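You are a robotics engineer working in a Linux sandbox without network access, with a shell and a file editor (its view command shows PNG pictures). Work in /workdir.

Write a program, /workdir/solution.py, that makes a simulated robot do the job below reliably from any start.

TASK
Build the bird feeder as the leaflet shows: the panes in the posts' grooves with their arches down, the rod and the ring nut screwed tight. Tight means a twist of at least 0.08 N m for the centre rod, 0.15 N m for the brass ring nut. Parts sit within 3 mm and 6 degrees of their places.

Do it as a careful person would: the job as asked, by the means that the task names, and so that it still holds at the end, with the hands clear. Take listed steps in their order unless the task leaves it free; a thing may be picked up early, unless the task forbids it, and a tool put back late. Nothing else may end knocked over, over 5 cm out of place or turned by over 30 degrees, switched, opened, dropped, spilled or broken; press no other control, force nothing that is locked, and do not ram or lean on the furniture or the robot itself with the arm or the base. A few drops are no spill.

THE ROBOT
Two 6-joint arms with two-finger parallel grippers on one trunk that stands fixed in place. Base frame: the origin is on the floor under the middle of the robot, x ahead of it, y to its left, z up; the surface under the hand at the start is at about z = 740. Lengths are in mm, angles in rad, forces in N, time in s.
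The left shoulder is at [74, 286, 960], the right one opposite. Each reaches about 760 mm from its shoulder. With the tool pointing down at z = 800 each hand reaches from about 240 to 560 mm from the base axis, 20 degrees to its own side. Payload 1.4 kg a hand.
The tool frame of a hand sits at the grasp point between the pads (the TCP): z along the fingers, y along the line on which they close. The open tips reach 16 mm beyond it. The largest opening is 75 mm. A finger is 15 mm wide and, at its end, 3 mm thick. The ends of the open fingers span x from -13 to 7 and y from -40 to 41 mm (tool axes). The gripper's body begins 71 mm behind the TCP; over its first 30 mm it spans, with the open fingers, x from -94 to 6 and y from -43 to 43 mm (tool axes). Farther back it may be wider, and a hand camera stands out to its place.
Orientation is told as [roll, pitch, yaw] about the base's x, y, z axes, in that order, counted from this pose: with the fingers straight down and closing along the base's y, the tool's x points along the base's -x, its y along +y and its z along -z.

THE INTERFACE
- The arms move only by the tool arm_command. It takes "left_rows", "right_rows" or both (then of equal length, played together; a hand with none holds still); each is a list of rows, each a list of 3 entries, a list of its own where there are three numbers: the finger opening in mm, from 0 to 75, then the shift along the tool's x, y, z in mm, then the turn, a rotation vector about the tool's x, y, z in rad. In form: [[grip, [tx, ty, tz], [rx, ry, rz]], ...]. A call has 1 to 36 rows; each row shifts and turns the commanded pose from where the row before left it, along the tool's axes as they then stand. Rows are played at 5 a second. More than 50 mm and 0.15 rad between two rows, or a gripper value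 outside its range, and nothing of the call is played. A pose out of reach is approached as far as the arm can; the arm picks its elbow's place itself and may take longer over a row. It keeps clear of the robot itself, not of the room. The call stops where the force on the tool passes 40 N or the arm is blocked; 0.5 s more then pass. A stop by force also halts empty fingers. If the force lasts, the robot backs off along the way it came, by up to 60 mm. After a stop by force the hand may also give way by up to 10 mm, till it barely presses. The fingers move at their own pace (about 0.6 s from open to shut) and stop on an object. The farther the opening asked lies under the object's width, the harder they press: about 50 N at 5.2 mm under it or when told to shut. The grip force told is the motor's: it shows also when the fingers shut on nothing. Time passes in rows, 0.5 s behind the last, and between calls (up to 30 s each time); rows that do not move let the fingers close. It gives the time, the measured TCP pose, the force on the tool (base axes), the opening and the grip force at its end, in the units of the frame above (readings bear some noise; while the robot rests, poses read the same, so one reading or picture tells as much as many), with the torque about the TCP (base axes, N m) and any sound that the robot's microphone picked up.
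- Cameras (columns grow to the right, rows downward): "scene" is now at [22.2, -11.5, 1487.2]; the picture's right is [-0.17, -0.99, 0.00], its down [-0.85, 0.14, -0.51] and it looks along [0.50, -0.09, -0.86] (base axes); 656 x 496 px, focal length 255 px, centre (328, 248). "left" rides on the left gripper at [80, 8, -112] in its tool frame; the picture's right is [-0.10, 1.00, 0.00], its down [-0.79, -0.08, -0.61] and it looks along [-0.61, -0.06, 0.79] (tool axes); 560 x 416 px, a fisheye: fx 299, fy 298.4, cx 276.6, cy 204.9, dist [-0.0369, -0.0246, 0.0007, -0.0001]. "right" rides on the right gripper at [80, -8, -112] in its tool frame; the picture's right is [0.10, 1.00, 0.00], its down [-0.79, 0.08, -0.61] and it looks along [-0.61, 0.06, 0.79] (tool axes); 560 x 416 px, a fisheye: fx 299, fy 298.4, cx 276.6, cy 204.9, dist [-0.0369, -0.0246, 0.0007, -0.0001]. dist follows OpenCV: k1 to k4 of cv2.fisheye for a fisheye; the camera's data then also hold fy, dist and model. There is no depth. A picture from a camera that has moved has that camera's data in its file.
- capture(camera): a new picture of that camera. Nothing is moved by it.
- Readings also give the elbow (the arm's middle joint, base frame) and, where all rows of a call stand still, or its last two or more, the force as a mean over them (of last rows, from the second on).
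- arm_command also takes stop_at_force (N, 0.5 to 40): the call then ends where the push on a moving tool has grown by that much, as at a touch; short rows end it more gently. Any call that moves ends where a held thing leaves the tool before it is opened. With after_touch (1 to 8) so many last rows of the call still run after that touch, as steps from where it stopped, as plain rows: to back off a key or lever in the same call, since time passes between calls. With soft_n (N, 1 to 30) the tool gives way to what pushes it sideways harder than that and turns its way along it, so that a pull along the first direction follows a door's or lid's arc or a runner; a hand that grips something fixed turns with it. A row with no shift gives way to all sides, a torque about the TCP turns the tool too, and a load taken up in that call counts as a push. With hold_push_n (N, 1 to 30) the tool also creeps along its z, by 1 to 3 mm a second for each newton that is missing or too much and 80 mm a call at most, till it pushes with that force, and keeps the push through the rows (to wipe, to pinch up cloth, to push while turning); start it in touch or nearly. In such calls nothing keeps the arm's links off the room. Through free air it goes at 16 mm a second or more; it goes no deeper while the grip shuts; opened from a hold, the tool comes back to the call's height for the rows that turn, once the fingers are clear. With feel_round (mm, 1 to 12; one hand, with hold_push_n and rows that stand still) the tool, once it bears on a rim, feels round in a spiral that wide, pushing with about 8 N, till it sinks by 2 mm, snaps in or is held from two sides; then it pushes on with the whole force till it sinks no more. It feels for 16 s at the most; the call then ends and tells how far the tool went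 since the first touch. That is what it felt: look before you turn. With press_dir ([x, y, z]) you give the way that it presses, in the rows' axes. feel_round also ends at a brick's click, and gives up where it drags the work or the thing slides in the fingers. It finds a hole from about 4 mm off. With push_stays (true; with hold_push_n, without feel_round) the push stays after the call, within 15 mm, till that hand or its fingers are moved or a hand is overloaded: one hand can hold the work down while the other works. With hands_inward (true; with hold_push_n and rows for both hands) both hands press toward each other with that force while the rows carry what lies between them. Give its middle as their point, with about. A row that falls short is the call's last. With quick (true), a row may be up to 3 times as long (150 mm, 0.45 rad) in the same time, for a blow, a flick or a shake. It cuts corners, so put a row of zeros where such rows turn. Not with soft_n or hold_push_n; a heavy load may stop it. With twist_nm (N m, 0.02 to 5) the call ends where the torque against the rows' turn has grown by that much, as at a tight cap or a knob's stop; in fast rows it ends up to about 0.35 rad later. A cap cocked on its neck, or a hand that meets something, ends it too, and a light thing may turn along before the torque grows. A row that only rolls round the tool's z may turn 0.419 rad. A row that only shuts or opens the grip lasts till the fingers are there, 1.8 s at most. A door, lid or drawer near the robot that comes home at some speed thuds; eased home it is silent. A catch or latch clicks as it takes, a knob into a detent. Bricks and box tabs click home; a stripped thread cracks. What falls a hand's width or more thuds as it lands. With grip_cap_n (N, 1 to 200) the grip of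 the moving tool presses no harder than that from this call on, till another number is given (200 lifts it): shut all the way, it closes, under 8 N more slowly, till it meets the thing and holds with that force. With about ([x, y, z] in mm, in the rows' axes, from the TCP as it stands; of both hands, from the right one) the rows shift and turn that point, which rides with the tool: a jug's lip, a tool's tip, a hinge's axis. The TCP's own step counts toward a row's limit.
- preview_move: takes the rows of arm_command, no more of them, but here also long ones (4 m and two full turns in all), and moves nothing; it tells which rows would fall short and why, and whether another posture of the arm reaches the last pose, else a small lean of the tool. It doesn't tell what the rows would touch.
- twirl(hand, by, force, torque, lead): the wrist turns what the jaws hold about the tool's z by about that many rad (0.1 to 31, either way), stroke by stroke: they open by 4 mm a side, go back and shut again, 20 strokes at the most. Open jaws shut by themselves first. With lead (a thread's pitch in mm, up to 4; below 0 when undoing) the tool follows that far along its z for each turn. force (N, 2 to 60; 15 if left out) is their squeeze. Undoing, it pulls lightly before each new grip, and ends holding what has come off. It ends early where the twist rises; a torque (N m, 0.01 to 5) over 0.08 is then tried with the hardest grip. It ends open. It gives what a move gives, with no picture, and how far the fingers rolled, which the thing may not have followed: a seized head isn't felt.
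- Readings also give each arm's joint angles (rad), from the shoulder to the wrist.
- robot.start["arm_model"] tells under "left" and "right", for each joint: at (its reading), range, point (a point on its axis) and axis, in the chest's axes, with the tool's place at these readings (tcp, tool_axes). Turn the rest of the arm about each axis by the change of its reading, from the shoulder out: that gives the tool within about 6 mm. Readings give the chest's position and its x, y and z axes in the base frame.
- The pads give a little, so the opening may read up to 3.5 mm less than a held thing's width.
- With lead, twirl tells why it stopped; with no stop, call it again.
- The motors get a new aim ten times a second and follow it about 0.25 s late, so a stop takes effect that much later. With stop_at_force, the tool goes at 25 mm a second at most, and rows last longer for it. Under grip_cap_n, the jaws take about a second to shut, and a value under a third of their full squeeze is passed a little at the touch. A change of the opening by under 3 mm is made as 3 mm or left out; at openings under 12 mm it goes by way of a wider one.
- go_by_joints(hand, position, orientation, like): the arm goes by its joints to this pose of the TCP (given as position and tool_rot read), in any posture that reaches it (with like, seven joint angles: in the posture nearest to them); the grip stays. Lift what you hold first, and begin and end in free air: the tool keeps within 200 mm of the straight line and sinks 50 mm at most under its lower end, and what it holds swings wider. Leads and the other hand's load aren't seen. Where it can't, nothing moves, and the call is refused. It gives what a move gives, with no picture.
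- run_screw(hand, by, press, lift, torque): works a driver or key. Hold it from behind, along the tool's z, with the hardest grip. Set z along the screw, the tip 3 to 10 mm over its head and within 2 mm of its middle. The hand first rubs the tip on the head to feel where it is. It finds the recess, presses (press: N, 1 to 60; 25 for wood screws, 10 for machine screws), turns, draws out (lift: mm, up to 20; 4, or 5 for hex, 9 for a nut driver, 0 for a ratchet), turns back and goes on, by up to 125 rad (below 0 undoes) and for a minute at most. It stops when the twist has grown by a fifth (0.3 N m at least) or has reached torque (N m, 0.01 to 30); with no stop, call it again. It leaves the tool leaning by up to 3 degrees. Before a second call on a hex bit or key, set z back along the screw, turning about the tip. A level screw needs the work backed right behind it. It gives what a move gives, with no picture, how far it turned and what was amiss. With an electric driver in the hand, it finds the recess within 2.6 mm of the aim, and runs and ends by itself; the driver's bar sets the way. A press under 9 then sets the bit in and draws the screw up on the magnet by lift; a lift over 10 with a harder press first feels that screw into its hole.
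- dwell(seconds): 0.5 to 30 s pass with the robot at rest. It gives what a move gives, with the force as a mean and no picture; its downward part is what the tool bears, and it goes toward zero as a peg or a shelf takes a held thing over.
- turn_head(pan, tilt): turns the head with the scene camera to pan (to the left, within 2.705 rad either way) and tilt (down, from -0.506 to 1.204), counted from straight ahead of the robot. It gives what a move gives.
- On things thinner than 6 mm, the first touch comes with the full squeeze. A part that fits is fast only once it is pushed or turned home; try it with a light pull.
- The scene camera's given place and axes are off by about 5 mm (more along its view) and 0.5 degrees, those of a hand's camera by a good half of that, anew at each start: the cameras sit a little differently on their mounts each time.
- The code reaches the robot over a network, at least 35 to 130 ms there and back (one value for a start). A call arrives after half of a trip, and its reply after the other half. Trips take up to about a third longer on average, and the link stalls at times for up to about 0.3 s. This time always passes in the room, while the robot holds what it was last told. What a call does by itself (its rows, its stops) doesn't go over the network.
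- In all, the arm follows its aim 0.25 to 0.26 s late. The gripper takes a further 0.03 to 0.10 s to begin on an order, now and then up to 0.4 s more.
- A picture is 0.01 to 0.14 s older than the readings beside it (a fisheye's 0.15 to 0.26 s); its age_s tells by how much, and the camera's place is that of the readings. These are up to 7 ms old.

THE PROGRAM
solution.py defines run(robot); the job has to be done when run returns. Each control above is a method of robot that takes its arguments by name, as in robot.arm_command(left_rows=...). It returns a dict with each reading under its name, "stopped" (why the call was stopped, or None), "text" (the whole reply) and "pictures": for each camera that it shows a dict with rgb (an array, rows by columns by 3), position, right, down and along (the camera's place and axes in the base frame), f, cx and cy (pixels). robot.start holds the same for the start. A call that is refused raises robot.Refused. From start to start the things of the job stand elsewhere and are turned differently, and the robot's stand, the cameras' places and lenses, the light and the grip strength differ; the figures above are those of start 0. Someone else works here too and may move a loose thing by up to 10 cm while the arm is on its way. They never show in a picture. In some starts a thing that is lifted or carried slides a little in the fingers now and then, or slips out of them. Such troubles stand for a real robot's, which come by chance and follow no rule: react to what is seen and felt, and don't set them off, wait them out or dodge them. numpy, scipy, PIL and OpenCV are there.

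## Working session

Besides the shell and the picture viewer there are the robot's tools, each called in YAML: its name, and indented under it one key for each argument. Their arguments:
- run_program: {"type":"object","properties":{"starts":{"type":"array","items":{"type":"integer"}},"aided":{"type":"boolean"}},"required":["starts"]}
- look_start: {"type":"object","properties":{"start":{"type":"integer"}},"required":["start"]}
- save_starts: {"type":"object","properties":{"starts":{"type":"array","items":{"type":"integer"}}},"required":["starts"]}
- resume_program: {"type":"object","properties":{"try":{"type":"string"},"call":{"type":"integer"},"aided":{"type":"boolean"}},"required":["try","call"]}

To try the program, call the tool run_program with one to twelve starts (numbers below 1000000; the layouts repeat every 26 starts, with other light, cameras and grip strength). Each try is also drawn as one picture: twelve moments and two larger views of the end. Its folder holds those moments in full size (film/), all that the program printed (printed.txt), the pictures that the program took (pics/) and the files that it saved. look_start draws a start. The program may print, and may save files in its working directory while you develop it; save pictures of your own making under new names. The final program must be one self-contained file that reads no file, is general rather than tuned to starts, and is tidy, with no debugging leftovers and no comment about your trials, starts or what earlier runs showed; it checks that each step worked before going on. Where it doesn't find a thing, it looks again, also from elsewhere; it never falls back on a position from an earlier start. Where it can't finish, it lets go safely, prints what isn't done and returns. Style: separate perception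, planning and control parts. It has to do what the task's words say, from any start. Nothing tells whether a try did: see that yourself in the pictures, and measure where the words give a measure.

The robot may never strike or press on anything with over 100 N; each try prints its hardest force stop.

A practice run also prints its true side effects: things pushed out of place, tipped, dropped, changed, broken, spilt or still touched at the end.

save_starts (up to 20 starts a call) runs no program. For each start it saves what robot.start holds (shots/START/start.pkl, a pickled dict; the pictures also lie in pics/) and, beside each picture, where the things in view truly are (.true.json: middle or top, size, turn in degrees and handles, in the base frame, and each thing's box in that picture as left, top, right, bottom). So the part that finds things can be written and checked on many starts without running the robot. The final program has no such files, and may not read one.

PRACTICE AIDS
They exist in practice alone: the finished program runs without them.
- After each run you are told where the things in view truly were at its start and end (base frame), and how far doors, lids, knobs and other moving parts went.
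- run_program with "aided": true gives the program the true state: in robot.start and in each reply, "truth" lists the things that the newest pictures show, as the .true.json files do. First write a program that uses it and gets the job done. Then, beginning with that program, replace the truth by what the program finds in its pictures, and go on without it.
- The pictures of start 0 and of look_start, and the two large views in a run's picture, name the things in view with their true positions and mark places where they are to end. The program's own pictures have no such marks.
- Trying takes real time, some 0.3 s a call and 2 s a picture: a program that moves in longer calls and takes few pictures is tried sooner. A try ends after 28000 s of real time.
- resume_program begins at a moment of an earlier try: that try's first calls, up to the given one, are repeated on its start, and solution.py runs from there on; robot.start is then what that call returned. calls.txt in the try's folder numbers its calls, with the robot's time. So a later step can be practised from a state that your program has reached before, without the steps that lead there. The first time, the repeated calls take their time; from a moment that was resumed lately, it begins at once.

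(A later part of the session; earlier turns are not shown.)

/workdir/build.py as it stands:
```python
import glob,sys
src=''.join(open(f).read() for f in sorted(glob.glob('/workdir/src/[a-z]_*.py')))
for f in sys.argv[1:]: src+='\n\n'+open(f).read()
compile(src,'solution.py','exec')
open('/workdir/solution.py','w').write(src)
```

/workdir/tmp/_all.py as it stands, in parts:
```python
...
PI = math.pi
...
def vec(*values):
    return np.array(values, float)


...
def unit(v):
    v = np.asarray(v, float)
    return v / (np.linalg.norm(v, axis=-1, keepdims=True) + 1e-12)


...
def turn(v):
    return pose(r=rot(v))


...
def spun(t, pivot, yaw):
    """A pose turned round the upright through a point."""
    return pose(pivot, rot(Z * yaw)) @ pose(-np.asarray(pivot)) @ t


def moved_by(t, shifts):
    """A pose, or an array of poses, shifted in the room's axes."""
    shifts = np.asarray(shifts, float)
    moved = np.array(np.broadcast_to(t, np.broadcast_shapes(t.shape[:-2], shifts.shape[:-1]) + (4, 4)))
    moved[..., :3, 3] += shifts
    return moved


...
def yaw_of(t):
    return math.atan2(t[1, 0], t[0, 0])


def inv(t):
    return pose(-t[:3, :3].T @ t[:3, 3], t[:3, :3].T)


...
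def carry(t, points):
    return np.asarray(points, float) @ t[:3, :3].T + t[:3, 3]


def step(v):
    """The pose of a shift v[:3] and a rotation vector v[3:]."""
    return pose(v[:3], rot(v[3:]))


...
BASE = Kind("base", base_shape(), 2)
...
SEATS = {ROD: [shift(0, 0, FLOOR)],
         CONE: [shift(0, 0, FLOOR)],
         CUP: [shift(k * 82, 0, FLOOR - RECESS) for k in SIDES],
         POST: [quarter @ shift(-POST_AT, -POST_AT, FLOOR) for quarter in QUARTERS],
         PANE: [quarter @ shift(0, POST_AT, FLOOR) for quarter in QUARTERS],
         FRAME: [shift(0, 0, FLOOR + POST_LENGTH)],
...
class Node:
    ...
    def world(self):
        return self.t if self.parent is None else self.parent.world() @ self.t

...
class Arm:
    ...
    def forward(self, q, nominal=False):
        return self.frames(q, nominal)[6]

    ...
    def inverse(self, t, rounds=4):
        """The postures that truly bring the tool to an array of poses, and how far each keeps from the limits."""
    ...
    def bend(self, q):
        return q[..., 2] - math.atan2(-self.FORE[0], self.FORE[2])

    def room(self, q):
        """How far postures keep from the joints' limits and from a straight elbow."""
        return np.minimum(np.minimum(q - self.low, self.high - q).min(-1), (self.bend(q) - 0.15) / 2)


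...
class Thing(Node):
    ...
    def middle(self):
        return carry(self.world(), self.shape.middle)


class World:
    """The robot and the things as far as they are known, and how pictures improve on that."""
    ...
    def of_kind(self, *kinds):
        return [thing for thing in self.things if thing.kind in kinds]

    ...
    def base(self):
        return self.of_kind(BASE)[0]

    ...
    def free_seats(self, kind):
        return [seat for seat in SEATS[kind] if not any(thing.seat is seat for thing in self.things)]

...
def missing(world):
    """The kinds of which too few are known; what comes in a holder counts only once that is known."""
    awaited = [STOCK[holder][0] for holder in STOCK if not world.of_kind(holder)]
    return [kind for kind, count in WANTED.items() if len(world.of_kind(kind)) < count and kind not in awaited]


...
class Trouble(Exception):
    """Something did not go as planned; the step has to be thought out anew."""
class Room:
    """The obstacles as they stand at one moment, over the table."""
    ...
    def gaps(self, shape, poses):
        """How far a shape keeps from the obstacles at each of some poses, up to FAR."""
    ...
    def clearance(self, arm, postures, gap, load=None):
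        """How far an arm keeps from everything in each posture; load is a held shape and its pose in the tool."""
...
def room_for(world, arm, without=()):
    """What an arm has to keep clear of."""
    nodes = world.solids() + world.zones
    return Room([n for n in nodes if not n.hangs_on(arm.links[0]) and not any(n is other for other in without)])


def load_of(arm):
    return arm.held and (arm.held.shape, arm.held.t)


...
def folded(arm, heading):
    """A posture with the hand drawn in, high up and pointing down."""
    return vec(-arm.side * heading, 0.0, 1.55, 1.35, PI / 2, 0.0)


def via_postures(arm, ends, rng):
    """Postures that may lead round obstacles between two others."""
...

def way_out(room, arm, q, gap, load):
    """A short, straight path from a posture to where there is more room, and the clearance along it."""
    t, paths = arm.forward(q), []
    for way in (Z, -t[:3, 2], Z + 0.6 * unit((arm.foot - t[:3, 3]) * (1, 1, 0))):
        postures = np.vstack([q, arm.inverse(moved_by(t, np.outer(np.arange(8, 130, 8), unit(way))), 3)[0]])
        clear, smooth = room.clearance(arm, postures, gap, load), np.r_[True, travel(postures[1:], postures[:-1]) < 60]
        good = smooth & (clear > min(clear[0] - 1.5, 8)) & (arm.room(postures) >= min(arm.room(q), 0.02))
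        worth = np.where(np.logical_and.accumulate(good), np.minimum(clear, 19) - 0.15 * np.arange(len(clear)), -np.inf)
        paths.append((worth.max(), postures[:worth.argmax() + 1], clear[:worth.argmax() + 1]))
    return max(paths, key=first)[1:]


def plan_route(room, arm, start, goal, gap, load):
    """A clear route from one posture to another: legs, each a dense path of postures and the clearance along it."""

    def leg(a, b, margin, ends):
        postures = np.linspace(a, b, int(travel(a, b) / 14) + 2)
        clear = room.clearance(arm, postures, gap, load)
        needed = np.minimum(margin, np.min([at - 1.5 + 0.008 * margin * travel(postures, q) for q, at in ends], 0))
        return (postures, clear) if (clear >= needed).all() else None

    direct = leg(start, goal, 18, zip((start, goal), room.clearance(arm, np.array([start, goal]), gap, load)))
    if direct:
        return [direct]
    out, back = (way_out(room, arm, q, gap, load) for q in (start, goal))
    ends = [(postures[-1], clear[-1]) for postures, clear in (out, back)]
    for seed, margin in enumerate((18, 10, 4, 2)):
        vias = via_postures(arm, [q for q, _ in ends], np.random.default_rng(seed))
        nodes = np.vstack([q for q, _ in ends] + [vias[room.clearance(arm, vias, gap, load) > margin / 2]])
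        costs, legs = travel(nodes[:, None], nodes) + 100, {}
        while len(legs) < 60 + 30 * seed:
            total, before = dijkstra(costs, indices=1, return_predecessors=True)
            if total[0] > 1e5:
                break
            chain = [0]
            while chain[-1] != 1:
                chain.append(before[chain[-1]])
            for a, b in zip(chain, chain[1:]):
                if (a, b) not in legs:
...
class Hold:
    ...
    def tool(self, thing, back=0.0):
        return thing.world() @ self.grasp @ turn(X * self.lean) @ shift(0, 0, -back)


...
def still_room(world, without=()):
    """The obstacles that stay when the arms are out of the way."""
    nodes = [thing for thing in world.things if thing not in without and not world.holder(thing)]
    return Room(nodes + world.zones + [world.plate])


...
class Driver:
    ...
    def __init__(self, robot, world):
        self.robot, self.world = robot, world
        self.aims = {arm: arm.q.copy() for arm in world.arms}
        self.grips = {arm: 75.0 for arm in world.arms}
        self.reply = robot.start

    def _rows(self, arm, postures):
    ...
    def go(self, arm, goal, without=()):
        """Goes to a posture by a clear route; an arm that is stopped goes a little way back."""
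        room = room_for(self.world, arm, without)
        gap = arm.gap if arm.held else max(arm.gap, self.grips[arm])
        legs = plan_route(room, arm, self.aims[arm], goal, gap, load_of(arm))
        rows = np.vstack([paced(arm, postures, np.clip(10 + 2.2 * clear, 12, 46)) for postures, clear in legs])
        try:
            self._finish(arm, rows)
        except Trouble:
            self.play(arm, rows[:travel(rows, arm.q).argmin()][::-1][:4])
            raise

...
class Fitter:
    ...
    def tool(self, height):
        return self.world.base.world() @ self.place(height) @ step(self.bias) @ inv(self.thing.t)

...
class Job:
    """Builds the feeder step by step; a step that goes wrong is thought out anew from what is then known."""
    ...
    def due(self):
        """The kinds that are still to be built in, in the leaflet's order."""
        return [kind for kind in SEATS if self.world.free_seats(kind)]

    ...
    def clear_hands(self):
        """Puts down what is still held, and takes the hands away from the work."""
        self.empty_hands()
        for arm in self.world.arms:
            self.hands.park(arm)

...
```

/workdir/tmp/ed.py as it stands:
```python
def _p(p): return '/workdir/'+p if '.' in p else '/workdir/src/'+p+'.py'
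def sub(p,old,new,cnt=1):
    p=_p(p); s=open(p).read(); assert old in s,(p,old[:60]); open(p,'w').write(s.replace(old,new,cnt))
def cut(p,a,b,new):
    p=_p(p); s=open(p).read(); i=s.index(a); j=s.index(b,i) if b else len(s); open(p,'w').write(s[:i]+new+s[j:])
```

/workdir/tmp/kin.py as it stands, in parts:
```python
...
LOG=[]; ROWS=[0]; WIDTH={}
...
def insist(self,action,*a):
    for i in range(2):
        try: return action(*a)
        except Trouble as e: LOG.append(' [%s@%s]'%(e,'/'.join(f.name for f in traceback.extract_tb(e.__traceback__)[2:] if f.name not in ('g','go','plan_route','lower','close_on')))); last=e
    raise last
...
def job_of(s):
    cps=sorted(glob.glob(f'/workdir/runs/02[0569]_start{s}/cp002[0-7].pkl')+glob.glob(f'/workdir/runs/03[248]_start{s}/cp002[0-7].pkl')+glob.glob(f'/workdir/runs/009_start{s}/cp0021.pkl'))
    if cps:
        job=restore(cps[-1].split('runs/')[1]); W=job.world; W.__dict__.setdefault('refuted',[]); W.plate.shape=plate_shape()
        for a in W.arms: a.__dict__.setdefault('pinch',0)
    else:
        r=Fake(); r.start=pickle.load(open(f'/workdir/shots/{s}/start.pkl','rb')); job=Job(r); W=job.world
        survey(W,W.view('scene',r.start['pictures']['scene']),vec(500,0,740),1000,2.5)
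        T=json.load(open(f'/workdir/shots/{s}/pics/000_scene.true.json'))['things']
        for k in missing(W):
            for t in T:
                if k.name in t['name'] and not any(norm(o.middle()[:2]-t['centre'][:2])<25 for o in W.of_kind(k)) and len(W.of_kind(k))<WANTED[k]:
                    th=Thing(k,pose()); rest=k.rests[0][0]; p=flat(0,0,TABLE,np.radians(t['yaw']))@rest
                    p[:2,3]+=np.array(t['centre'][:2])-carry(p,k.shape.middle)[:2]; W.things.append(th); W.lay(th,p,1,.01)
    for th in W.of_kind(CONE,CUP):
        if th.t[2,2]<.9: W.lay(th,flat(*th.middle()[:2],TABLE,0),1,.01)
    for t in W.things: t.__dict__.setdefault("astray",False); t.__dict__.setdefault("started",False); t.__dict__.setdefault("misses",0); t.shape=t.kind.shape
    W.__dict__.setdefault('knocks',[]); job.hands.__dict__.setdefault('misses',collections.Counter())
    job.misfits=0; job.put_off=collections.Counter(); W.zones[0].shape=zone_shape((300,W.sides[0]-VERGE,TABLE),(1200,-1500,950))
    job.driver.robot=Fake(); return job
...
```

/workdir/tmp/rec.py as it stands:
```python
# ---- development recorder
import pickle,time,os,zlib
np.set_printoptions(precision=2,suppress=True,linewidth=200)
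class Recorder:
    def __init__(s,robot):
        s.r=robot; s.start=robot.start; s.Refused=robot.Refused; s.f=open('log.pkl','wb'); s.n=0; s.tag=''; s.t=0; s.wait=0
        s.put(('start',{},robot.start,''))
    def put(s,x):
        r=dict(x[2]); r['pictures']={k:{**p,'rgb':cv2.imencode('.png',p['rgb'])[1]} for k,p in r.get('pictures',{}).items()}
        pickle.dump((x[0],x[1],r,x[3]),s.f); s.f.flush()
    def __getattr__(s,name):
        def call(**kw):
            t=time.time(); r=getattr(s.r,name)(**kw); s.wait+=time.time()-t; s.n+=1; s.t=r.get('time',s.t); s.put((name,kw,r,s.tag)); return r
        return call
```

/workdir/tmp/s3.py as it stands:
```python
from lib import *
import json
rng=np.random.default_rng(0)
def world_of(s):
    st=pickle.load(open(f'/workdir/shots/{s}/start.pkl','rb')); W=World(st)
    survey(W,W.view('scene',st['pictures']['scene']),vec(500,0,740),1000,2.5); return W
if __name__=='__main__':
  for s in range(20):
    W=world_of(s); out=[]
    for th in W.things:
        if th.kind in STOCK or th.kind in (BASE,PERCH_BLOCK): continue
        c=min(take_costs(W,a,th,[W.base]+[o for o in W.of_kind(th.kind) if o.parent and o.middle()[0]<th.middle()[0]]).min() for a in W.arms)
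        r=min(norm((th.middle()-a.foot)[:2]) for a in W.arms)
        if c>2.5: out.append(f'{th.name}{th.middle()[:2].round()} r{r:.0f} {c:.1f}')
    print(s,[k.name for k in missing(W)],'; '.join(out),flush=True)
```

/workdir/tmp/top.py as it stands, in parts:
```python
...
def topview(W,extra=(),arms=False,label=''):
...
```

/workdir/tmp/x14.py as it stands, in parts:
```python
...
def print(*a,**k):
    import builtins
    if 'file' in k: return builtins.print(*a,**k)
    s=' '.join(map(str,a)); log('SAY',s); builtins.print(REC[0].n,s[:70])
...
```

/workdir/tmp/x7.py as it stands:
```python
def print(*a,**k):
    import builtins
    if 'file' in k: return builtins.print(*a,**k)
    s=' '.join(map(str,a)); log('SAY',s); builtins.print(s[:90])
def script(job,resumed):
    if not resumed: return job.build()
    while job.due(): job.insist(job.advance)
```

View /tmp/kin20.png

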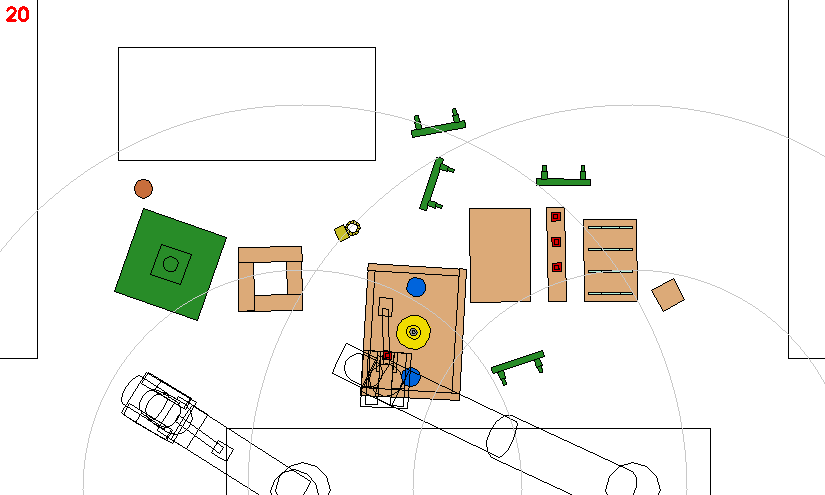

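```bash
cd /workdir/tmp; export OMP_NUM_THREADS=1; cat > g3.py <<'E'
from kin import *
job=job_of(20); W=job.world; job.rng=job.hands.rng=np.random.default_rng(3)
job.insist(job.place_base); J=(11,-6,-0.06); W.base.t=moved_by(W.base.t@turn(Z*J[2]),vec(J[0],J[1],0))
try:
    while job.due(): job.insist(job.advance)
except Trouble as e: print(e)
arm=W.right; room=room_for(W,arm); t=arm.tool.world()
print('q',arm.q,'room',arm.room(arm.q),'bend',arm.bend(arm.q),'gap',arm.gap,job.driver.grips[arm],'tool',t[:3,3],t[:3,2])
print('aims',job.driver.aims[arm], arm.room(job.driver.aims[arm]))
for gap in (arm.gap,job.driver.grips[arm]):
  print('clear',room.clearance(arm,arm.q[None],gap))
  for way in (Z, -t[:3, 2], Z + 0.6 * unit((arm.foot - t[:3, 3]) * (1, 1, 0))):
    P=np.vstack([arm.q, arm.inverse(moved_by(t, np.outer(np.arange(8, 130, 8), unit(way))), 3)[0]])
    print(room.clearance(arm,P,gap).round(0),arm.room(P).round(2))
for n in room.nodes:
    c=Room([n]).clearance(arm,arm.q[None],arm.gap)[0]
    if c<20: print(n.name,c,n.world()[:3,3])
print(room.clearance(arm,folded(arm,arm.side)[None],arm.gap))
E
python3 g3.py
```

```text
no clear way for the right arm
q [ 1.107  1.022  0.79   1.421  1.548 -1.911] room 0.11444022810654864 bend 0.5500230618424663 gap 24.0 24.0 tool [303.753 146.885 856.506] [ 0. -0. -1.]
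aims [ 1.104  1.017  0.788  1.424  1.549 -1.912] 0.11224022810654866
clear [2.538]
[ 3.  3.  3.  3.  6.  6. 13. 13. 12. 12. 12. 13. 13. 13. 13. 14. 14.] [ 0.11  0.08  0.05  0.01 -0.03 -0.08 -0.13 -0.21 -0.29 -0.3  -0.31 -0.33 -0.34 -0.35 -0.36 -0.38 -0.39]
[ 3.  3.  3.  3.  6.  6. 13. 13. 12. 12. 12. 13. 13. 13. 13. 14. 14.] [ 0.11  0.08  0.05  0.01 -0.03 -0.08 -0.13 -0.21 -0.29 -0.3  -0.31 -0.33 -0.34 -0.35 -0.36 -0.38 -0.39]
[ 3. -1. -4. -5. -4. -1.  6. 13. 20. 21. 21. 22. 22. 23. 24. 24. 25.] [ 0.11  0.11  0.11  0.11  0.1   0.09  0.09  0.08  0.07  0.06  0.04  0.03  0.02  0.   -0.01 -0.03 -0.04]
clear [2.538]
[ 3.  3.  3.  3.  6.  6. 13. 13. 12. 12. 12. 13. 13. 13. 13. 14. 14.] [ 0.11  0.08  0.05  0.01 -0.03 -0.08 -0.13 -0.21 -0.29 -0.3  -0.31 -0.33 -0.34 -0.35 -0.36 -0.38 -0.39]
[ 3.  3.  3.  3.  6.  6. 13. 13. 12. 12. 12. 13. 13. 13. 13. 14. 14.] [ 0.11  0.08  0.05  0.01 -0.03 -0.08 -0.13 -0.21 -0.29 -0.3  -0.31 -0.33 -0.34 -0.35 -0.36 -0.38 -0.39]
[ 3. -1. -4. -5. -4. -1.  6. 13. 20. 21. 21. 22. 22. 23. 24. 24. 25.] [ 0.11  0.11  0.11  0.11  0.1   0.09  0.09  0.08  0.07  0.06  0.04  0.03  0.02  0.   -0.01 -0.03 -0.04]
post 2.5377870495644346 [304.779 146.617 765.   ]
plate 14.81365429142661 [0. 0. 0.]
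[25.]
```

```bash
cd /workdir/tmp; export OMP_NUM_THREADS=1; cat > e55.py <<'E'
from ed import *
cut('i_route','def way_out(','        postures = np.vstack([q, arm.inverse(moved_by','''def way_out(room, arm, q, gap, load, anyhow):
    """A short, straight path from a posture to where there is more room, and the clearance along it.

    It leads up or back, or with anyhow in any direction.
    """
    t, paths = arm.forward(q), []
    ways = [Z, -t[:3, 2], Z + 0.6 * unit((arm.foot - t[:3, 3]) * (1, 1, 0))]
    ways += [t[:3, :3] @ way for way in itertools.product((-1, 0, 1), repeat=3) if anyhow and any(way)]
    for way in ways:
''')
sub('i_route','def plan_route(room, arm, start, goal, gap, load):','def plan_route(room, arm, start, goal, gap, load, rng):')
cut('i_route','    out, back = (way_out(room, arm, q, gap, load) for q','        nodes = np.vstack([q for q, _ in ends]','''    for count, margin in enumerate((18, 10, 4, 2, 10, 2)):
        out, back = (way_out(room, arm, q, gap, load, count > 3) for q in (start, goal))
        ends = [(postures[-1], clear[-1]) for postures, clear in (out, back)]
        vias = via_postures(arm, [q for q, _ in ends], rng)
''')
sub('i_route','60 + 30 * seed','60 + 30 * count')
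sub('m_drive','        self.reply = robot.start\n','        self.reply, self.rng = robot.start, np.random.default_rng(1)\n')
sub('m_drive','goal, gap, load_of(arm))','goal, gap, load_of(arm), self.rng)')
E
python3 e55.py; sed -i 's/job.misfits=0;/job.driver.rng=np.random.default_rng(1); job.misfits=0;/' kin.py; grep -n "plan_route\|way_out" ../src/* dev.py rec.py; SEED=3 JIT="11,-6,-0.06" python3 kin.py 20 | cut -c1-300
```

```text
../src/i_route.py:100:def way_out(room, arm, q, gap, load, anyhow):
../src/i_route.py:117:def plan_route(room, arm, start, goal, gap, load, rng):
../src/i_route.py:130:        out, back = (way_out(room, arm, q, gap, load, count > 3) for q in (start, goal))
../src/m_drive.py:58:        legs = plan_route(room, arm, self.aims[arm], goal, gap, load_of(arm), self.rng)
20 OK   drag site[347.  99. 177.] rodR coneR cupL cupL postR postR postR postR> paneR paneR paneR paneR>> framL percL rakev percL> percR percL> percR> roofL washL nutL> | sim 1175 cpu 49
```

```bash
cd /workdir/tmp; export OMP_NUM_THREADS=1; cat > kr.py <<'E'
"""randomised kinematic harness: kr.py FROM TO STEP"""
from kin import *
R=[None]
_gr=World.grasped
def grasped(s,hold,thing):
    _gr(s,hold,thing)
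    if thing.kind is not BASE: thing.t=inv(inv(thing.t)@step(R[0].normal(0,1,6)*(1.0,0,1.0,0,0.03,0)))
World.grasped=grasped
def insist(self,action,*a):
    for i in range(4):
        try: return action(*a)
        except Trouble as e: LOG.append(' [%s@%s]'%(e,'/'.join(f.name for f in traceback.extract_tb(e.__traceback__)[2:] if f.name not in ('g','go','plan_route','lower','close_on')))); last=e
    raise last
Job.insist=insist
def trial(i,keep=None):
    s=i%26; rng=R[0]=np.random.default_rng(1000+i)
    LOG.clear(); ROWS[0]=0; t0=time.process_time(); job=job_of(s); W=job.world; job.rng=job.hands.rng=np.random.default_rng(i); miss=[k.name for k in missing(W)]
    if keep is not None: keep.append(job)
    loose=[t for t in W.of_kind(*SEATS) if t.parent is None]
    for th in rng.choice(loose,2,replace=False):
        for _ in range(30):
            a=rng.uniform(0,2*PI); t=moved_by(spun(th.t,th.middle(),rng.uniform(-.5,.5)),rng.uniform(40,100)*vec(np.cos(a),np.sin(a),0)); m=carry(t,th.shape.middle)
            if 230<m[0]<750 and W.sides[0]+40<m[1]<W.sides[1]-40 and still_room(W,[th]).gaps(th.shape,t[None])[0]>8: th.t=t; break
    J=rng.uniform(-1,1,3)*(10,7,.06)
    try:
        job.insist(job.place_base); W.base.t=moved_by(W.base.t@turn(Z*J[2]),vec(J[0],J[1],0)); LOG.append(' site%s'%np.r_[W.base.t[:2,3],np.degrees(yaw_of(W.base.t))].round())
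        job.due=lambda: [k for k in SEATS if len(W.free_seats(k))>len(SEATS[k])-len(W.of_kind(k))]
        n=0
        while job.due():
            job.insist(job.advance); n+=1
            if n>45: raise Trouble('loops')
        job.clear_hands(); res='OK'
    except Trouble as e: res='FAIL'; LOG.append(' !%s'%e)
    except Exception: res='CRASH'; traceback.print_exc()
    if res!='OK':
        from top import topview
        cv2.imwrite(f'/tmp/kr{i}.png',topview(W,arms=True,label=str(i)))
    print(i,s,res,miss or '',''.join(LOG),'| sim %d cpu %d'%(ROWS[0]/5,time.process_time()-t0),flush=True)
if __name__=='__main__':
    for i in range(*map(int,sys.argv[1:])): trial(i)
E
timeout 200 python3 kr.py 0 1 | cut -c1-300 & timeout 200 python3 kr.py 7 8 | cut -c1-300; wait
cd /workdir; python3 build.py tmp/rec.py tmp/dev.py tmp/x7.py; cp -r src tmp/src_039; cd tmp; (setsid nice -n 15 python3 kr.py 26 156 1 > kr1.txt 2>&1 &)
```

```text
0 0 OK   framLv percLv cupLv drag site[339.  32.  93.] rodR coneR cupL cupL postR postR postR postR paneR paneR paneR paneR framL percR>(blind) percL> percL percR> roofL washL nutL> | sim 1149 cpu 49
7 7 OK   framLv percRv drag site[328.  20.  92.] rodR coneR cupR cupL postR postR postR postR paneR paneR percRv paneR paneR framR percR>(blind) percR percR> percR> roofL washL nutL> | sim 1149 cpu 53
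```

run_program:
  starts: [105,107,110,112,113,114,116,117,118,124,126,128]
  aided: false

```text
start 105: the program ran to its end; ended at 1861 s after 928 calls; force stops 0; side effects: none; picture: runs/040_start105/film.png
truly, at the start (base frame, mm): feeder base middle [413.0, 183.0, 759.0], turned 0.0 degrees; seed cone middle [665.0, -224.0, 759.0], turned -14.0 degrees; grooved post middle [416.0, -166.0, 806.0], turned 90.0 degrees; feeder pane middle [414.0, -264.0, 793.0], turned -90.0 degrees; green perch middle [305.0, -29.0, 745.0], turned -133.0 degrees; grooved post middle [462.0, -166.0, 806.0], turned 90.0 degrees; feeder pane middle [454.0, -264.0, 793.0], turned -90.0 degrees; green perch middle [671.0, -7.0, 745.0], turned 70.0 degrees; grooved post middle [508.0, -166.0, 806.0], turned 90.0 degrees; feeder pane middle [494.0, -264.0, 793.0], turned -90.0 degrees; green perch middle [657.0, 110.0, 745.0], turned -16.0 degrees; grooved post middle [554.0, -166.0, 806.0], turned 90.0 degrees; feeder pane middle [534.0, -264.0, 793.0], turned -90.0 degrees; green perch middle [344.0, -161.0, 745.0], turned 71.0 degrees; top frame middle [354.0, 378.0, 746.0], turned 70.0 degrees; blue water cup middle [676.0, 174.0, 757.0], turned -79.0 degrees
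truly, at the end (base frame, mm): feeder base middle [342.0, 100.0, 759.0], turned 0.0 degrees; grooved post middle [298.0, 146.0, 815.0], turned -90.0 degrees; green perch middle [342.0, 17.0, 786.0], turned 179.0 degrees; grooved post middle [297.0, 56.0, 815.0], turned -1.0 degrees; feeder pane middle [298.0, 101.0, 814.0], turned -90.0 degrees; green perch middle [230.0, 101.0, 786.0], turned 89.0 degrees; blue water cup middle [260.0, 101.0, 770.0], turned 101.0 degrees; feeder roof middle [342.0, 100.0, 901.0], turned 89.0 degrees; copper washer middle [343.0, 100.0, 936.0], turned -102.0 degrees; brass ring nut middle [342.0, 100.0, 963.0], turned -53.0 degrees; blue plug middle [438.0, -718.0, 749.0], turned 90.0 degrees
calls 928 sim 1861 wait 4885 cpu 100

start 107: the program ran to its end; ended at 2591 s after 1455 calls; force stops 0; side effects: none; picture: runs/040_start107/film.png
truly, at the start (base frame, mm): feeder base middle [515.0, -60.0, 759.0], turned 9.0 degrees; seed cone middle [713.0, -344.0, 759.0], turned -32.0 degrees; grooved post middle [416.0, -366.0, 806.0], turned 90.0 degrees; feeder pane middle [414.0, -464.0, 793.0], turned -90.0 degrees; green perch middle [742.0, -83.0, 745.0], turned -70.0 degrees; grooved post middle [462.0, -366.0, 806.0], turned 90.0 degrees; feeder pane middle [454.0, -464.0, 793.0], turned -90.0 degrees; green perch middle [277.0, -530.0, 745.0], turned 161.0 degrees; grooved post middle [508.0, -366.0, 806.0], turned 90.0 degrees; feeder pane middle [494.0, -464.0, 793.0], turned -90.0 degrees; green perch middle [723.0, -208.0, 745.0], turned 167.0 degrees; grooved post middle [554.0, -366.0, 806.0], turned 90.0 degrees; feeder pane middle [534.0, -464.0, 793.0], turned -90.0 degrees; green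 perch middle [227.0, -237.0, 745.0], turned 178.0 degrees; top frame middle [362.0, 142.0, 746.0], turned -74.0 degrees; blue water cup middle [306.0, 28.0, 757.0], turned -57.0 degrees
truly, at the end (base frame, mm): feeder base middle [335.0, -7.0, 759.0], turned 0.0 degrees; grooved post middle [291.0, 38.0, 815.0], turned -88.0 degrees; green perch middle [448.0, -8.0, 786.0], turned -90.0 degrees; grooved post middle [291.0, -52.0, 815.0], turned -1.0 degrees; feeder pane middle [292.0, -7.0, 814.0], turned 90.0 degrees; green perch middle [336.0, 76.0, 786.0], turned 179.0 degrees; green perch middle [222.0, -7.0, 786.0], turned 89.0 degrees; blue water cup middle [254.0, -7.0, 770.0], turned -46.0 degrees; feeder roof middle [336.0, -8.0, 901.0], turned 179.0 degrees; copper washer middle [336.0, -8.0, 936.0], turned -153.0 degrees; brass ring nut middle [335.0, -7.0, 963.0], turned -154.0 degrees; press block middle [345.0, 738.0, 752.0], turned 0.0 degrees; press block middle [345.0, 793.0, 752.0], turned 0.0 degrees; yellow grip middle [458.0, 718.0, 762.0], turned -90.0 degrees; yellow grip middle [458.0, 773.0, 762.0], turned -90.0 degrees
Trying again: the left arm stopped: it lost its load
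A cup has been knocked out of its place.
Trying again: the cup slipped out of the fingers
Trying again: the cup doesn't show as it is thought to be held
calls 1455 sim 2590 wait 7583 cpu 136

start 110: the program ran to its end; ended at 2052 s after 1005 calls; force stops 0; side effects: none; picture: runs/040_start110/film.png
truly, at the start (base frame, mm): feeder base middle [493.0, 31.0, 759.0], turned 154.0 degrees; seed cone middle [626.0, -489.0, 759.0], turned 82.0 degrees; grooved post middle [416.0, -266.0, 806.0], turned 90.0 degrees; feeder pane middle [414.0, -364.0, 793.0], turned -90.0 degrees; green perch middle [722.0, -244.0, 745.0], turned 14.0 degrees; grooved post middle [462.0, -266.0, 806.0], turned 90.0 degrees; feeder pane middle [454.0, -364.0, 793.0], turned -90.0 degrees; green perch middle [290.0, -347.0, 745.0], turned -143.0 degrees; grooved post middle [508.0, -266.0, 806.0], turned 90.0 degrees; feeder pane middle [494.0, -364.0, 793.0], turned -90.0 degrees; green perch middle [229.0, -143.0, 745.0], turned 143.0 degrees; grooved post middle [554.0, -266.0, 806.0], turned 90.0 degrees; feeder pane middle [534.0, -364.0, 793.0], turned -90.0 degrees; green perch middle [724.0, -169.0, 745.0], turned -125.0 degrees; top frame middle [252.0, 158.0, 746.0], turned -23.0 degrees; blue water cup middle [437.0, 302.0, 757.0], turned -110.0 degrees
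truly, at the end (base frame, mm): feeder base middle [335.0, 0.0, 759.0], turned 179.0 degrees; grooved post middle [289.0, -44.0, 815.0], turned -1.0 degrees; green perch middle [333.0, -83.0, 786.0], turned 179.0 degrees; grooved post middle [291.0, 46.0, 815.0], turned -91.0 degrees; green perch middle [337.0, 83.0, 786.0], turned -1.0 degrees; feeder pane middle [291.0, 2.0, 814.0], turned 89.0 degrees; green perch middle [222.0, 2.0, 786.0], turned -92.0 degrees; blue water cup middle [253.0, 1.0, 770.0], turned 145.0 degrees; feeder roof middle [335.0, -1.0, 901.0], turned -1.0 degrees; copper washer middle [335.0, 0.0, 936.0], turned 22.0 degrees; centre rod middle [335.0, 0.0, 858.0], turned -10.0 degrees; brass ring nut middle [335.0, 0.0, 963.0], turned -77.0 degrees
Trying again: the fingers shut to 36 mm on the rod
Trying again: the fingers shut to 36 mm on the rod
Trying again: the right arm stopped: out of reach
Trying again: the nut doesn't get tight
calls 1005 sim 2052 wait 5412 cpu 110

start 112: the program ran to its end; ended at 1816 s after 950 calls; force stops 0; side effects: none; picture: runs/040_start112/film.png
truly, at the start (base frame, mm): feeder base middle [431.0, -68.0, 759.0], turned -174.0 degrees; seed cone middle [316.0, -578.0, 759.0], turned 11.0 degrees; grooved post middle [416.0, -366.0, 806.0], turned 90.0 degrees; feeder pane middle [414.0, -464.0, 793.0], turned -90.0 degrees; green perch middle [421.0, -262.0, 764.0], turned -90.0 degrees; grooved post middle [462.0, -366.0, 806.0], turned 90.0 degrees; feeder pane middle [454.0, -464.0, 793.0], turned -90.0 degrees; green perch middle [324.0, -437.0, 745.0], turned 32.0 degrees; grooved post middle [508.0, -366.0, 806.0], turned 90.0 degrees; feeder pane middle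 [494.0, -464.0, 793.0], turned -90.0 degrees; green perch middle [650.0, -188.0, 745.0], turned 35.0 degrees; grooved post middle [554.0, -366.0, 806.0], turned 90.0 degrees; feeder pane middle [534.0, -464.0, 793.0], turned -90.0 degrees; green perch middle [342.0, -283.0, 745.0], turned 105.0 degrees; top frame middle [463.0, 133.0, 746.0], turned -75.0 degrees; blue water cup middle [570.0, 254.0, 757.0], turned 99.0 degrees
truly, at the end (base frame, mm): feeder base middle [339.0, 2.0, 759.0], turned -179.0 degrees; green perch middle [226.0, -2.0, 786.0], turned 91.0 degrees; grooved post middle [293.0, 46.0, 815.0], turned -88.0 degrees; feeder pane middle [295.0, 1.0, 814.0], turned 92.0 degrees; grooved post middle [295.0, -44.0, 815.0], turned 2.0 degrees; green perch middle [341.0, -81.0, 786.0], turned -179.0 degrees; blue water cup middle [257.0, 0.0, 770.0], turned 36.0 degrees; feeder roof middle [339.0, 2.0, 901.0], turned 2.0 degrees; copper washer middle [339.0, 1.0, 936.0], turned 171.0 degrees; brass ring nut middle [339.0, 2.0, 963.0], turned 107.0 degrees; press block middle [345.0, 738.0, 752.0], turned 0.0 degrees; press block middle [345.0, 793.0, 752.0], turned 0.0 degrees; yellow grip middle [458.0, 718.0, 762.0], turned -90.0 degrees; yellow grip middle [458.0, 773.0, 762.0], turned -90.0 degrees
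calls 950 sim 1816 wait 5123 cpu 92

start 113: the program ran to its end; ended at 1917 s after 967 calls; force stops 0; side effects: none; picture: runs/040_start113/film.png
truly, at the start (base frame, mm): feeder base middle [407.0, 35.0, 759.0], turned 90.0 degrees; seed cone middle [319.0, -409.0, 759.0], turned -35.0 degrees; grooved post middle [466.0, -266.0, 806.0], turned 90.0 degrees; feeder pane middle [464.0, -364.0, 793.0], turned -90.0 degrees; green perch middle [344.0, -193.0, 745.0], turned -179.0 degrees; grooved post middle [512.0, -266.0, 806.0], turned 90.0 degrees; feeder pane middle [504.0, -364.0, 793.0], turned -90.0 degrees; green perch middle [348.0, -295.0, 745.0], turned -137.0 degrees; grooved post middle [558.0, -266.0, 806.0], turned 90.0 degrees; feeder pane middle [544.0, -364.0, 793.0], turned -90.0 degrees; green perch middle [619.0, 34.0, 745.0], turned -93.0 degrees; grooved post middle [604.0, -266.0, 806.0], turned 90.0 degrees; feeder pane middle [584.0, -364.0, 793.0], turned -90.0 degrees; green perch middle [732.0, -122.0, 745.0], turned -43.0 degrees; top frame middle [495.0, 256.0, 746.0], turned -90.0 degrees; blue water cup middle [303.0, 197.0, 757.0], turned -11.0 degrees
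truly, at the end (base frame, mm): feeder base middle [335.0, 4.0, 759.0], turned 91.0 degrees; feeder pane middle [290.0, 4.0, 814.0], turned 91.0 degrees; green perch middle [334.0, 117.0, 786.0], turned 0.0 degrees; grooved post middle [290.0, 49.0, 815.0], turned -92.0 degrees; green perch middle [336.0, -108.0, 786.0], turned -179.0 degrees; green perch middle [252.0, 4.0, 786.0], turned 90.0 degrees; grooved post middle [291.0, -41.0, 815.0], turned -4.0 degrees; blue water cup middle [336.0, -78.0, 770.0], turned -35.0 degrees; blue water cup middle [334.0, 87.0, 770.0], turned 31.0 degrees; feeder roof middle [335.0, 5.0, 901.0], turned 0.0 degrees; copper washer middle [335.0, 4.0, 936.0], turned -112.0 degrees; brass ring nut middle [335.0, 4.0, 963.0], turned -77.0 degrees
calls 967 sim 1917 wait 5056 cpu 99

start 114: the program ran to its end; ended at 2377 s after 1320 calls; force stops 0; side effects: none; picture: runs/040_start114/film.png
truly, at the start (base frame, mm): feeder base middle [539.0, -44.0, 759.0], turned 85.0 degrees; seed cone middle [677.0, -559.0, 759.0], turned 52.0 degrees; grooved post middle [416.0, -366.0, 806.0], turned 90.0 degrees; feeder pane middle [414.0, -464.0, 793.0], turned -90.0 degrees; green perch middle [625.0, -439.0, 745.0], turned -16.0 degrees; grooved post middle [462.0, -366.0, 806.0], turned 90.0 degrees; feeder pane middle [454.0, -464.0, 793.0], turned -90.0 degrees; green perch middle [797.0, -257.0, 745.0], turned -93.0 degrees; grooved post middle [508.0, -366.0, 806.0], turned 90.0 degrees; feeder pane middle [494.0, -464.0, 793.0], turned -90.0 degrees; green perch middle [246.0, -319.0, 745.0], turned -132.0 degrees; grooved post middle [554.0, -366.0, 806.0], turned 90.0 degrees; feeder pane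 middle [534.0, -464.0, 793.0], turned -90.0 degrees; green perch middle [292.0, -500.0, 745.0], turned -87.0 degrees; top frame middle [459.0, 163.0, 746.0], turned -86.0 degrees; blue water cup middle [292.0, 105.0, 757.0], turned 62.0 degrees
truly, at the end (base frame, mm): feeder base middle [336.0, -4.0, 759.0], turned 91.0 degrees; feeder pane middle [291.0, -4.0, 814.0], turned 91.0 degrees; green perch middle [333.0, 109.0, 786.0], turned -179.0 degrees; grooved post middle [290.0, 41.0, 815.0], turned -89.0 degrees; green perch middle [338.0, -117.0, 786.0], turned -179.0 degrees; grooved post middle [291.0, -49.0, 815.0], turned 1.0 degrees; green perch middle [252.0, -5.0, 786.0], turned 91.0 degrees; blue water cup middle [337.0, -85.0, 770.0], turned 122.0 degrees; blue water cup middle [333.0, 78.0, 770.0], turned -12.0 degrees; feeder roof middle [336.0, -5.0, 901.0], turned -89.0 degrees; copper washer middle [336.0, -4.0, 936.0], turned 49.0 degrees; centre rod middle [336.0, -4.0, 858.0], turned 0.0 degrees; brass ring nut middle [336.0, -4.0, 963.0], turned -78.0 degrees; press block middle [345.0, 738.0, 752.0], turned 0.0 degrees; press block middle [345.0, 793.0, 752.0], turned 0.0 degrees; yellow grip middle [458.0, 718.0, 762.0], turned -90.0 degrees
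calls 1320 sim 2376 wait 7220 cpu 116

start 116: the program ran to its end; ended at 2129 s after 1066 calls; force stops 0; side effects: none; picture: runs/040_start116/film.png
truly, at the start (base frame, mm): feeder base middle [540.0, 94.0, 759.0], turned -90.0 degrees; seed cone middle [306.0, -241.0, 759.0], turned 171.0 degrees; grooved post middle [466.0, -216.0, 806.0], turned 90.0 degrees; feeder pane middle [464.0, -314.0, 793.0], turned -90.0 degrees; green perch middle [369.0, -128.0, 745.0], turned -101.0 degrees; grooved post middle [512.0, -216.0, 806.0], turned 90.0 degrees; feeder pane middle [504.0, -314.0, 793.0], turned -90.0 degrees; green perch middle [663.0, 96.0, 745.0], turned 85.0 degrees; grooved post middle [558.0, -216.0, 806.0], turned 90.0 degrees; feeder pane middle [544.0, -314.0, 793.0], turned -90.0 degrees; green perch middle [556.0, -112.0, 764.0], turned -90.0 degrees; grooved post middle [604.0, -216.0, 806.0], turned 90.0 degrees; feeder pane middle [584.0, -314.0, 793.0], turned -90.0 degrees; green perch middle [751.0, -92.0, 745.0], turned 122.0 degrees; top frame middle [544.0, 310.0, 746.0], turned -93.0 degrees; blue water cup middle [728.0, 76.0, 757.0], turned 73.0 degrees
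truly, at the end (base frame, mm): feeder base middle [330.0, 3.0, 759.0], turned -89.0 degrees; grooved post middle [285.0, 49.0, 815.0], turned -89.0 degrees; feeder pane middle [285.0, 4.0, 814.0], turned 91.0 degrees; green perch middle [332.0, -110.0, 786.0], turned -179.0 degrees; green perch middle [247.0, 3.0, 786.0], turned 90.0 degrees; grooved post middle [286.0, -42.0, 815.0], turned 2.0 degrees; green perch middle [329.0, 116.0, 786.0], turned -179.0 degrees; blue water cup middle [330.0, -78.0, 770.0], turned -75.0 degrees; feeder roof middle [331.0, 3.0, 901.0], turned -90.0 degrees; copper washer middle [331.0, 4.0, 936.0], turned -80.0 degrees; brass ring nut middle [330.0, 4.0, 963.0], turned -81.0 degrees
Trying again: the base wasn't seen in front of the fingers
Trying again: out of the left arm's reach
Trying again: the cup wasn't seen in front of the fingers
Trying again: out of the right arm's reach
Trying again: the fingers shut to 0 mm on the perch
Trying again: out of the left arm's reach
calls 1066 sim 2129 wait 5522 cpu 130

start 117: the program ran to its end; ended at 2131 s after 1119 calls; force stops 0; side effects: none; picture: runs/040_start117/film.png
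truly, at the start (base frame, mm): feeder base middle [435.0, 44.0, 759.0], turned -12.0 degrees; seed cone middle [564.0, -513.0, 759.0], turned 20.0 degrees; grooved post middle [416.0, -266.0, 806.0], turned 90.0 degrees; feeder pane middle [414.0, -364.0, 793.0], turned -90.0 degrees; green perch middle [276.0, -143.0, 745.0], turned -95.0 degrees; grooved post middle [462.0, -266.0, 806.0], turned 90.0 degrees; feeder pane middle [454.0, -364.0, 793.0], turned -90.0 degrees; green perch middle [653.0, -231.0, 745.0], turned -143.0 degrees; grooved post middle [508.0, -266.0, 806.0], turned 90.0 degrees; feeder pane middle [494.0, -364.0, 793.0], turned -90.0 degrees; green perch middle [652.0, -26.0, 745.0], turned 121.0 degrees; grooved post middle [554.0, -266.0, 806.0], turned 90.0 degrees; feeder pane middle [534.0, -364.0, 793.0], turned -90.0 degrees; green perch middle [658.0, -392.0, 745.0], turned -49.0 degrees; top frame middle [366.0, 250.0, 746.0], turned -71.0 degrees; blue water cup middle [561.0, 263.0, 757.0], turned -164.0 degrees
truly, at the end (base frame, mm): feeder base middle [349.0, -4.0, 759.0], turned -2.0 degrees; green perch middle [345.0, -87.0, 786.0], turned 178.0 degrees; grooved post middle [306.0, 43.0, 815.0], turned -92.0 degrees; grooved post middle [302.0, -47.0, 815.0], turned -3.0 degrees; feeder pane middle [305.0, -2.0, 814.0], turned 87.0 degrees; green perch middle [236.0, 1.0, 786.0], turned 88.0 degrees; blue water cup middle [268.0, -1.0, 770.0], turned 131.0 degrees; feeder roof middle [349.0, -3.0, 901.0], turned -93.0 degrees; copper washer middle [349.0, -3.0, 936.0], turned -124.0 degrees; centre rod middle [349.0, -4.0, 858.0], turned -152.0 degrees; brass ring nut middle [349.0, -4.0, 963.0], turned -84.0 degrees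; press block middle [345.0, 838.0, 752.0], turned 0.0 degrees
Trying again: the right arm stopped: out of reach
Trying again: the cup wasn't seen in front of the fingers
calls 1119 sim 2131 wait 6141 cpu 99

start 118: the program ran to its end; ended at 2478 s after 1190 calls; force stops 0; side effects: none; picture: runs/040_start118/film.png
truly, at the start (base frame, mm): feeder base middle [502.0, 91.0, 759.0], turned -91.0 degrees; seed cone middle [351.0, -448.0, 759.0], turned -67.0 degrees; grooved post middle [416.0, -216.0, 806.0], turned 90.0 degrees; feeder pane middle [414.0, -314.0, 793.0], turned -90.0 degrees; green perch middle [737.0, -221.0, 745.0], turned -76.0 degrees; grooved post middle [462.0, -216.0, 806.0], turned 90.0 degrees; feeder pane middle [454.0, -314.0, 793.0], turned -90.0 degrees; green perch middle [683.0, -365.0, 745.0], turned 99.0 degrees; grooved post middle [508.0, -216.0, 806.0], turned 90.0 degrees; feeder pane middle [494.0, -314.0, 793.0], turned -90.0 degrees; green perch middle [563.0, -110.0, 762.0], turned -68.0 degrees; grooved post middle [554.0, -216.0, 806.0], turned 90.0 degrees; feeder pane middle [534.0, -314.0, 793.0], turned -90.0 degrees; green perch middle [219.0, -343.0, 745.0], turned 135.0 degrees; top frame middle [276.0, 286.0, 746.0], turned 119.0 degrees; blue water cup middle [315.0, 99.0, 757.0], turned 122.0 degrees
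truly, at the end (base frame, mm): feeder base middle [335.0, 86.0, 759.0], turned -91.0 degrees; grooved post middle [291.0, 132.0, 815.0], turned -87.0 degrees; feeder pane middle [291.0, 88.0, 814.0], turned 90.0 degrees; green perch middle [252.0, 87.0, 786.0], turned -91.0 degrees; green perch middle [334.0, -26.0, 786.0], turned 179.0 degrees; grooved post middle [290.0, 42.0, 815.0], turned -3.0 degrees; green perch middle [336.0, 199.0, 786.0], turned -1.0 degrees; blue water cup middle [333.0, 4.0, 770.0], turned -152.0 degrees; feeder roof middle [336.0, 86.0, 901.0], turned 178.0 degrees; copper washer middle [335.0, 86.0, 936.0], turned 117.0 degrees; brass ring nut middle [335.0, 87.0, 963.0], turned 9.0 degrees; blue plug middle [438.0, -768.0, 749.0], turned 90.0 degrees
Trying again: the right hand's camera doesn't make out the base
Trying again: the right hand's camera doesn't make out the base
Trying again: the pane pushes a post aside
Trying again: the perch wasn't seen in front of the fingers
Trying again: the perch wasn't seen in front of the fingers
Trying again: the perch wasn't seen in front of the fingers
Trying again: the perch wasn't seen in front of the fingers
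Trying again: the perch wasn't seen in front of the fingers
Trying again: the left arm stopped: stopped in row 24 (left hand): the held thing left the
Trying again: the nut wasn't seen in front of the fingers
calls 1190 sim 2478 wait 5878 cpu 184

start 124: the program ran to its end; ended at 2133 s after 1062 calls; force stops 0; side effects: none; picture: runs/040_start124/film.png
truly, at the start (base frame, mm): feeder base middle [349.0, 148.0, 759.0], turned 157.0 degrees; seed cone middle [255.0, -303.0, 759.0], turned 30.0 degrees; grooved post middle [416.0, -166.0, 806.0], turned 90.0 degrees; feeder pane middle [414.0, -264.0, 793.0], turned -90.0 degrees; green perch middle [636.0, -176.0, 745.0], turned -92.0 degrees; grooved post middle [462.0, -166.0, 806.0], turned 90.0 degrees; feeder pane middle [454.0, -264.0, 793.0], turned -90.0 degrees; green perch middle [285.0, -96.0, 745.0], turned 108.0 degrees; grooved post middle [508.0, -166.0, 806.0], turned 90.0 degrees; feeder pane middle [494.0, -264.0, 793.0], turned -90.0 degrees; green perch middle [733.0, 53.0, 745.0], turned -81.0 degrees; grooved post middle [554.0, -166.0, 806.0], turned 90.0 degrees; feeder pane middle [534.0, -264.0, 793.0], turned -90.0 degrees; green perch middle [617.0, 53.0, 745.0], turned 162.0 degrees; top frame middle [445.0, 356.0, 746.0], turned -90.0 degrees; blue water cup middle [598.0, 142.0, 757.0], turned 71.0 degrees
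truly, at the end (base frame, mm): feeder base middle [330.0, 105.0, 759.0], turned 180.0 degrees; grooved post middle [286.0, 151.0, 815.0], turned -90.0 degrees; green perch middle [330.0, 23.0, 786.0], turned 180.0 degrees; grooved post middle [285.0, 60.0, 815.0], turned 0.0 degrees; feeder pane middle [286.0, 106.0, 814.0], turned -90.0 degrees; green perch middle [217.0, 106.0, 786.0], turned -90.0 degrees; blue water cup middle [249.0, 106.0, 770.0], turned 41.0 degrees; feeder roof middle [331.0, 105.0, 901.0], turned -90.0 degrees; copper washer middle [330.0, 106.0, 936.0], turned -96.0 degrees; brass ring nut middle [330.0, 106.0, 963.0], turned -42.0 degrees; blue plug middle [438.0, -718.0, 749.0], turned 90.0 degrees
Trying again: the cup wasn't seen in front of the fingers
Trying again: the fingers shut to 0 mm on the perch
Trying again: the left arm stopped: stopped in row 3 (left hand): the arm was blocked; the
Trying again: the perch doesn't sit in its place
calls 1062 sim 2133 wait 5490 cpu 120

start 126: the program ran to its end; ended at 2599 s after 1339 calls; force stops 7, the hardest at 50 N; side effects: feeder perch on the floor; picture: runs/040_start126/film.png
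truly, at the start (base frame, mm): feeder base middle [365.0, 47.0, 759.0], turned 13.0 degrees; seed cone middle [674.0, -423.0, 759.0], turned -63.0 degrees; grooved post middle [416.0, -266.0, 806.0], turned 90.0 degrees; feeder pane middle [414.0, -364.0, 793.0], turned -90.0 degrees; green perch middle [399.0, -83.0, 745.0], turned -176.0 degrees; grooved post middle [462.0, -266.0, 806.0], turned 90.0 degrees; feeder pane middle [454.0, -364.0, 793.0], turned -90.0 degrees; green perch middle [672.0, -138.0, 745.0], turned 103.0 degrees; grooved post middle [508.0, -266.0, 806.0], turned 90.0 degrees; feeder pane middle [494.0, -364.0, 793.0], turned -90.0 degrees; green perch middle [321.0, -306.0, 745.0], turned 97.0 degrees; grooved post middle [554.0, -266.0, 806.0], turned 90.0 degrees; feeder pane middle [534.0, -364.0, 793.0], turned -90.0 degrees; green perch middle [638.0, -307.0, 745.0], turned 67.0 degrees; top frame middle [433.0, 286.0, 746.0], turned -166.0 degrees; blue water cup middle [544.0, 161.0, 757.0], turned 19.0 degrees
truly, at the end (base frame, mm): feeder base middle [557.0, -127.0, 774.0], turned -2.0 degrees; grooved post middle [601.0, -174.0, 828.0], turned 86.0 degrees; green perch middle [262.0, -134.0, 745.0], turned -152.0 degrees; grooved post middle [516.0, -79.0, 830.0], turned -93.0 degrees; feeder pane middle [514.0, -124.0, 830.0], turned 87.0 degrees; grooved post middle [511.0, -169.0, 831.0], turned -4.0 degrees; feeder pane middle [555.0, -172.0, 828.0], turned -3.0 degrees; green perch middle [555.0, -209.0, 801.0], turned 178.0 degrees; green perch middle [475.0, -300.0, 752.0], turned -180.0 degrees; blue water cup middle [476.0, -123.0, 787.0], turned -176.0 degrees; feeder roof middle [561.0, -127.0, 915.0],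 turned -5.0 degrees; copper washer middle [562.0, -126.0, 950.0], turned -83.0 degrees; brass ring nut middle [562.0, -127.0, 978.0], turned 171.0 degrees
Trying again: the right arm stopped: out of reach
Trying again: the fingers shut to 47 mm on the nut
Trying again: the fingers shut to 47 mm on the nut
Trying again: the nut doesn't come onto its line
Trying again: the right arm stopped: out of reach
A perch has been knocked out of its place.
A perch has been knocked out of its place.
A perch has been knocked out of its place.
A perch has been knocked out of its place.
A cup has been knocked out of its place.
A cup has been knocked out of its place.
Trying again: no cup is to be found
Trying again: the nut isn't where it was
Trying again: the perch isn't where it was
Trying again: the perch isn't where it was
Trying again: the cup isn't where it was
Trying again: the perch isn't where it was
<run_path>.Trouble: the perch isn't where it was ['2 x cup']
calls 1339 sim 2599 wait 8458 cpu 211

start 128: the program ran to its end; ended at 1924 s after 1010 calls; force stops 0; side effects: none; picture: runs/040_start128/film.png
truly, at the start (base frame, mm): feeder base middle [347.0, 50.0, 759.0], turned 7.0 degrees; seed cone middle [746.0, -311.0, 759.0], turned -121.0 degrees; grooved post middle [416.0, -266.0, 806.0], turned 90.0 degrees; feeder pane middle [414.0, -364.0, 793.0], turned -90.0 degrees; green perch middle [421.0, -162.0, 764.0], turned -90.0 degrees; grooved post middle [462.0, -266.0, 806.0], turned 90.0 degrees; feeder pane middle [454.0, -364.0, 793.0], turned -90.0 degrees; green perch middle [357.0, -172.0, 745.0], turned -134.0 degrees; grooved post middle [508.0, -266.0, 806.0], turned 90.0 degrees; feeder pane middle [494.0, -364.0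, 793.0], turned -90.0 degrees; green perch middle [321.0, -396.0, 745.0], turned 29.0 degrees; grooved post middle [554.0, -266.0, 806.0], turned 90.0 degrees; feeder pane middle [534.0, -364.0, 793.0], turned -90.0 degrees; green perch middle [336.0, -279.0, 745.0], turned -66.0 degrees; top frame middle [380.0, 238.0, 746.0], turned -4.0 degrees; blue water cup middle [616.0, 33.0, 757.0], turned -174.0 degrees
truly, at the end (base frame, mm): feeder base middle [343.0, 6.0, 759.0], turned 1.0 degrees; grooved post middle [298.0, -39.0, 815.0], turned 0.0 degrees; feeder pane middle [298.0, 7.0, 814.0], turned 90.0 degrees; green perch middle [230.0, 4.0, 786.0], turned 91.0 degrees; green perch middle [344.0, -77.0, 786.0], turned 0.0 degrees; blue water cup middle [261.0, 5.0, 770.0], turned -104.0 degrees; feeder roof middle [344.0, 5.0, 901.0], turned 0.0 degrees; copper washer middle [343.0, 6.0, 936.0], turned -155.0 degrees; brass ring nut middle [343.0, 6.0, 963.0], turned -41.0 degrees; press block middle [345.0, 838.0, 752.0], turned 0.0 degrees
calls 1010 sim 1924 wait 5303 cpu 88
```

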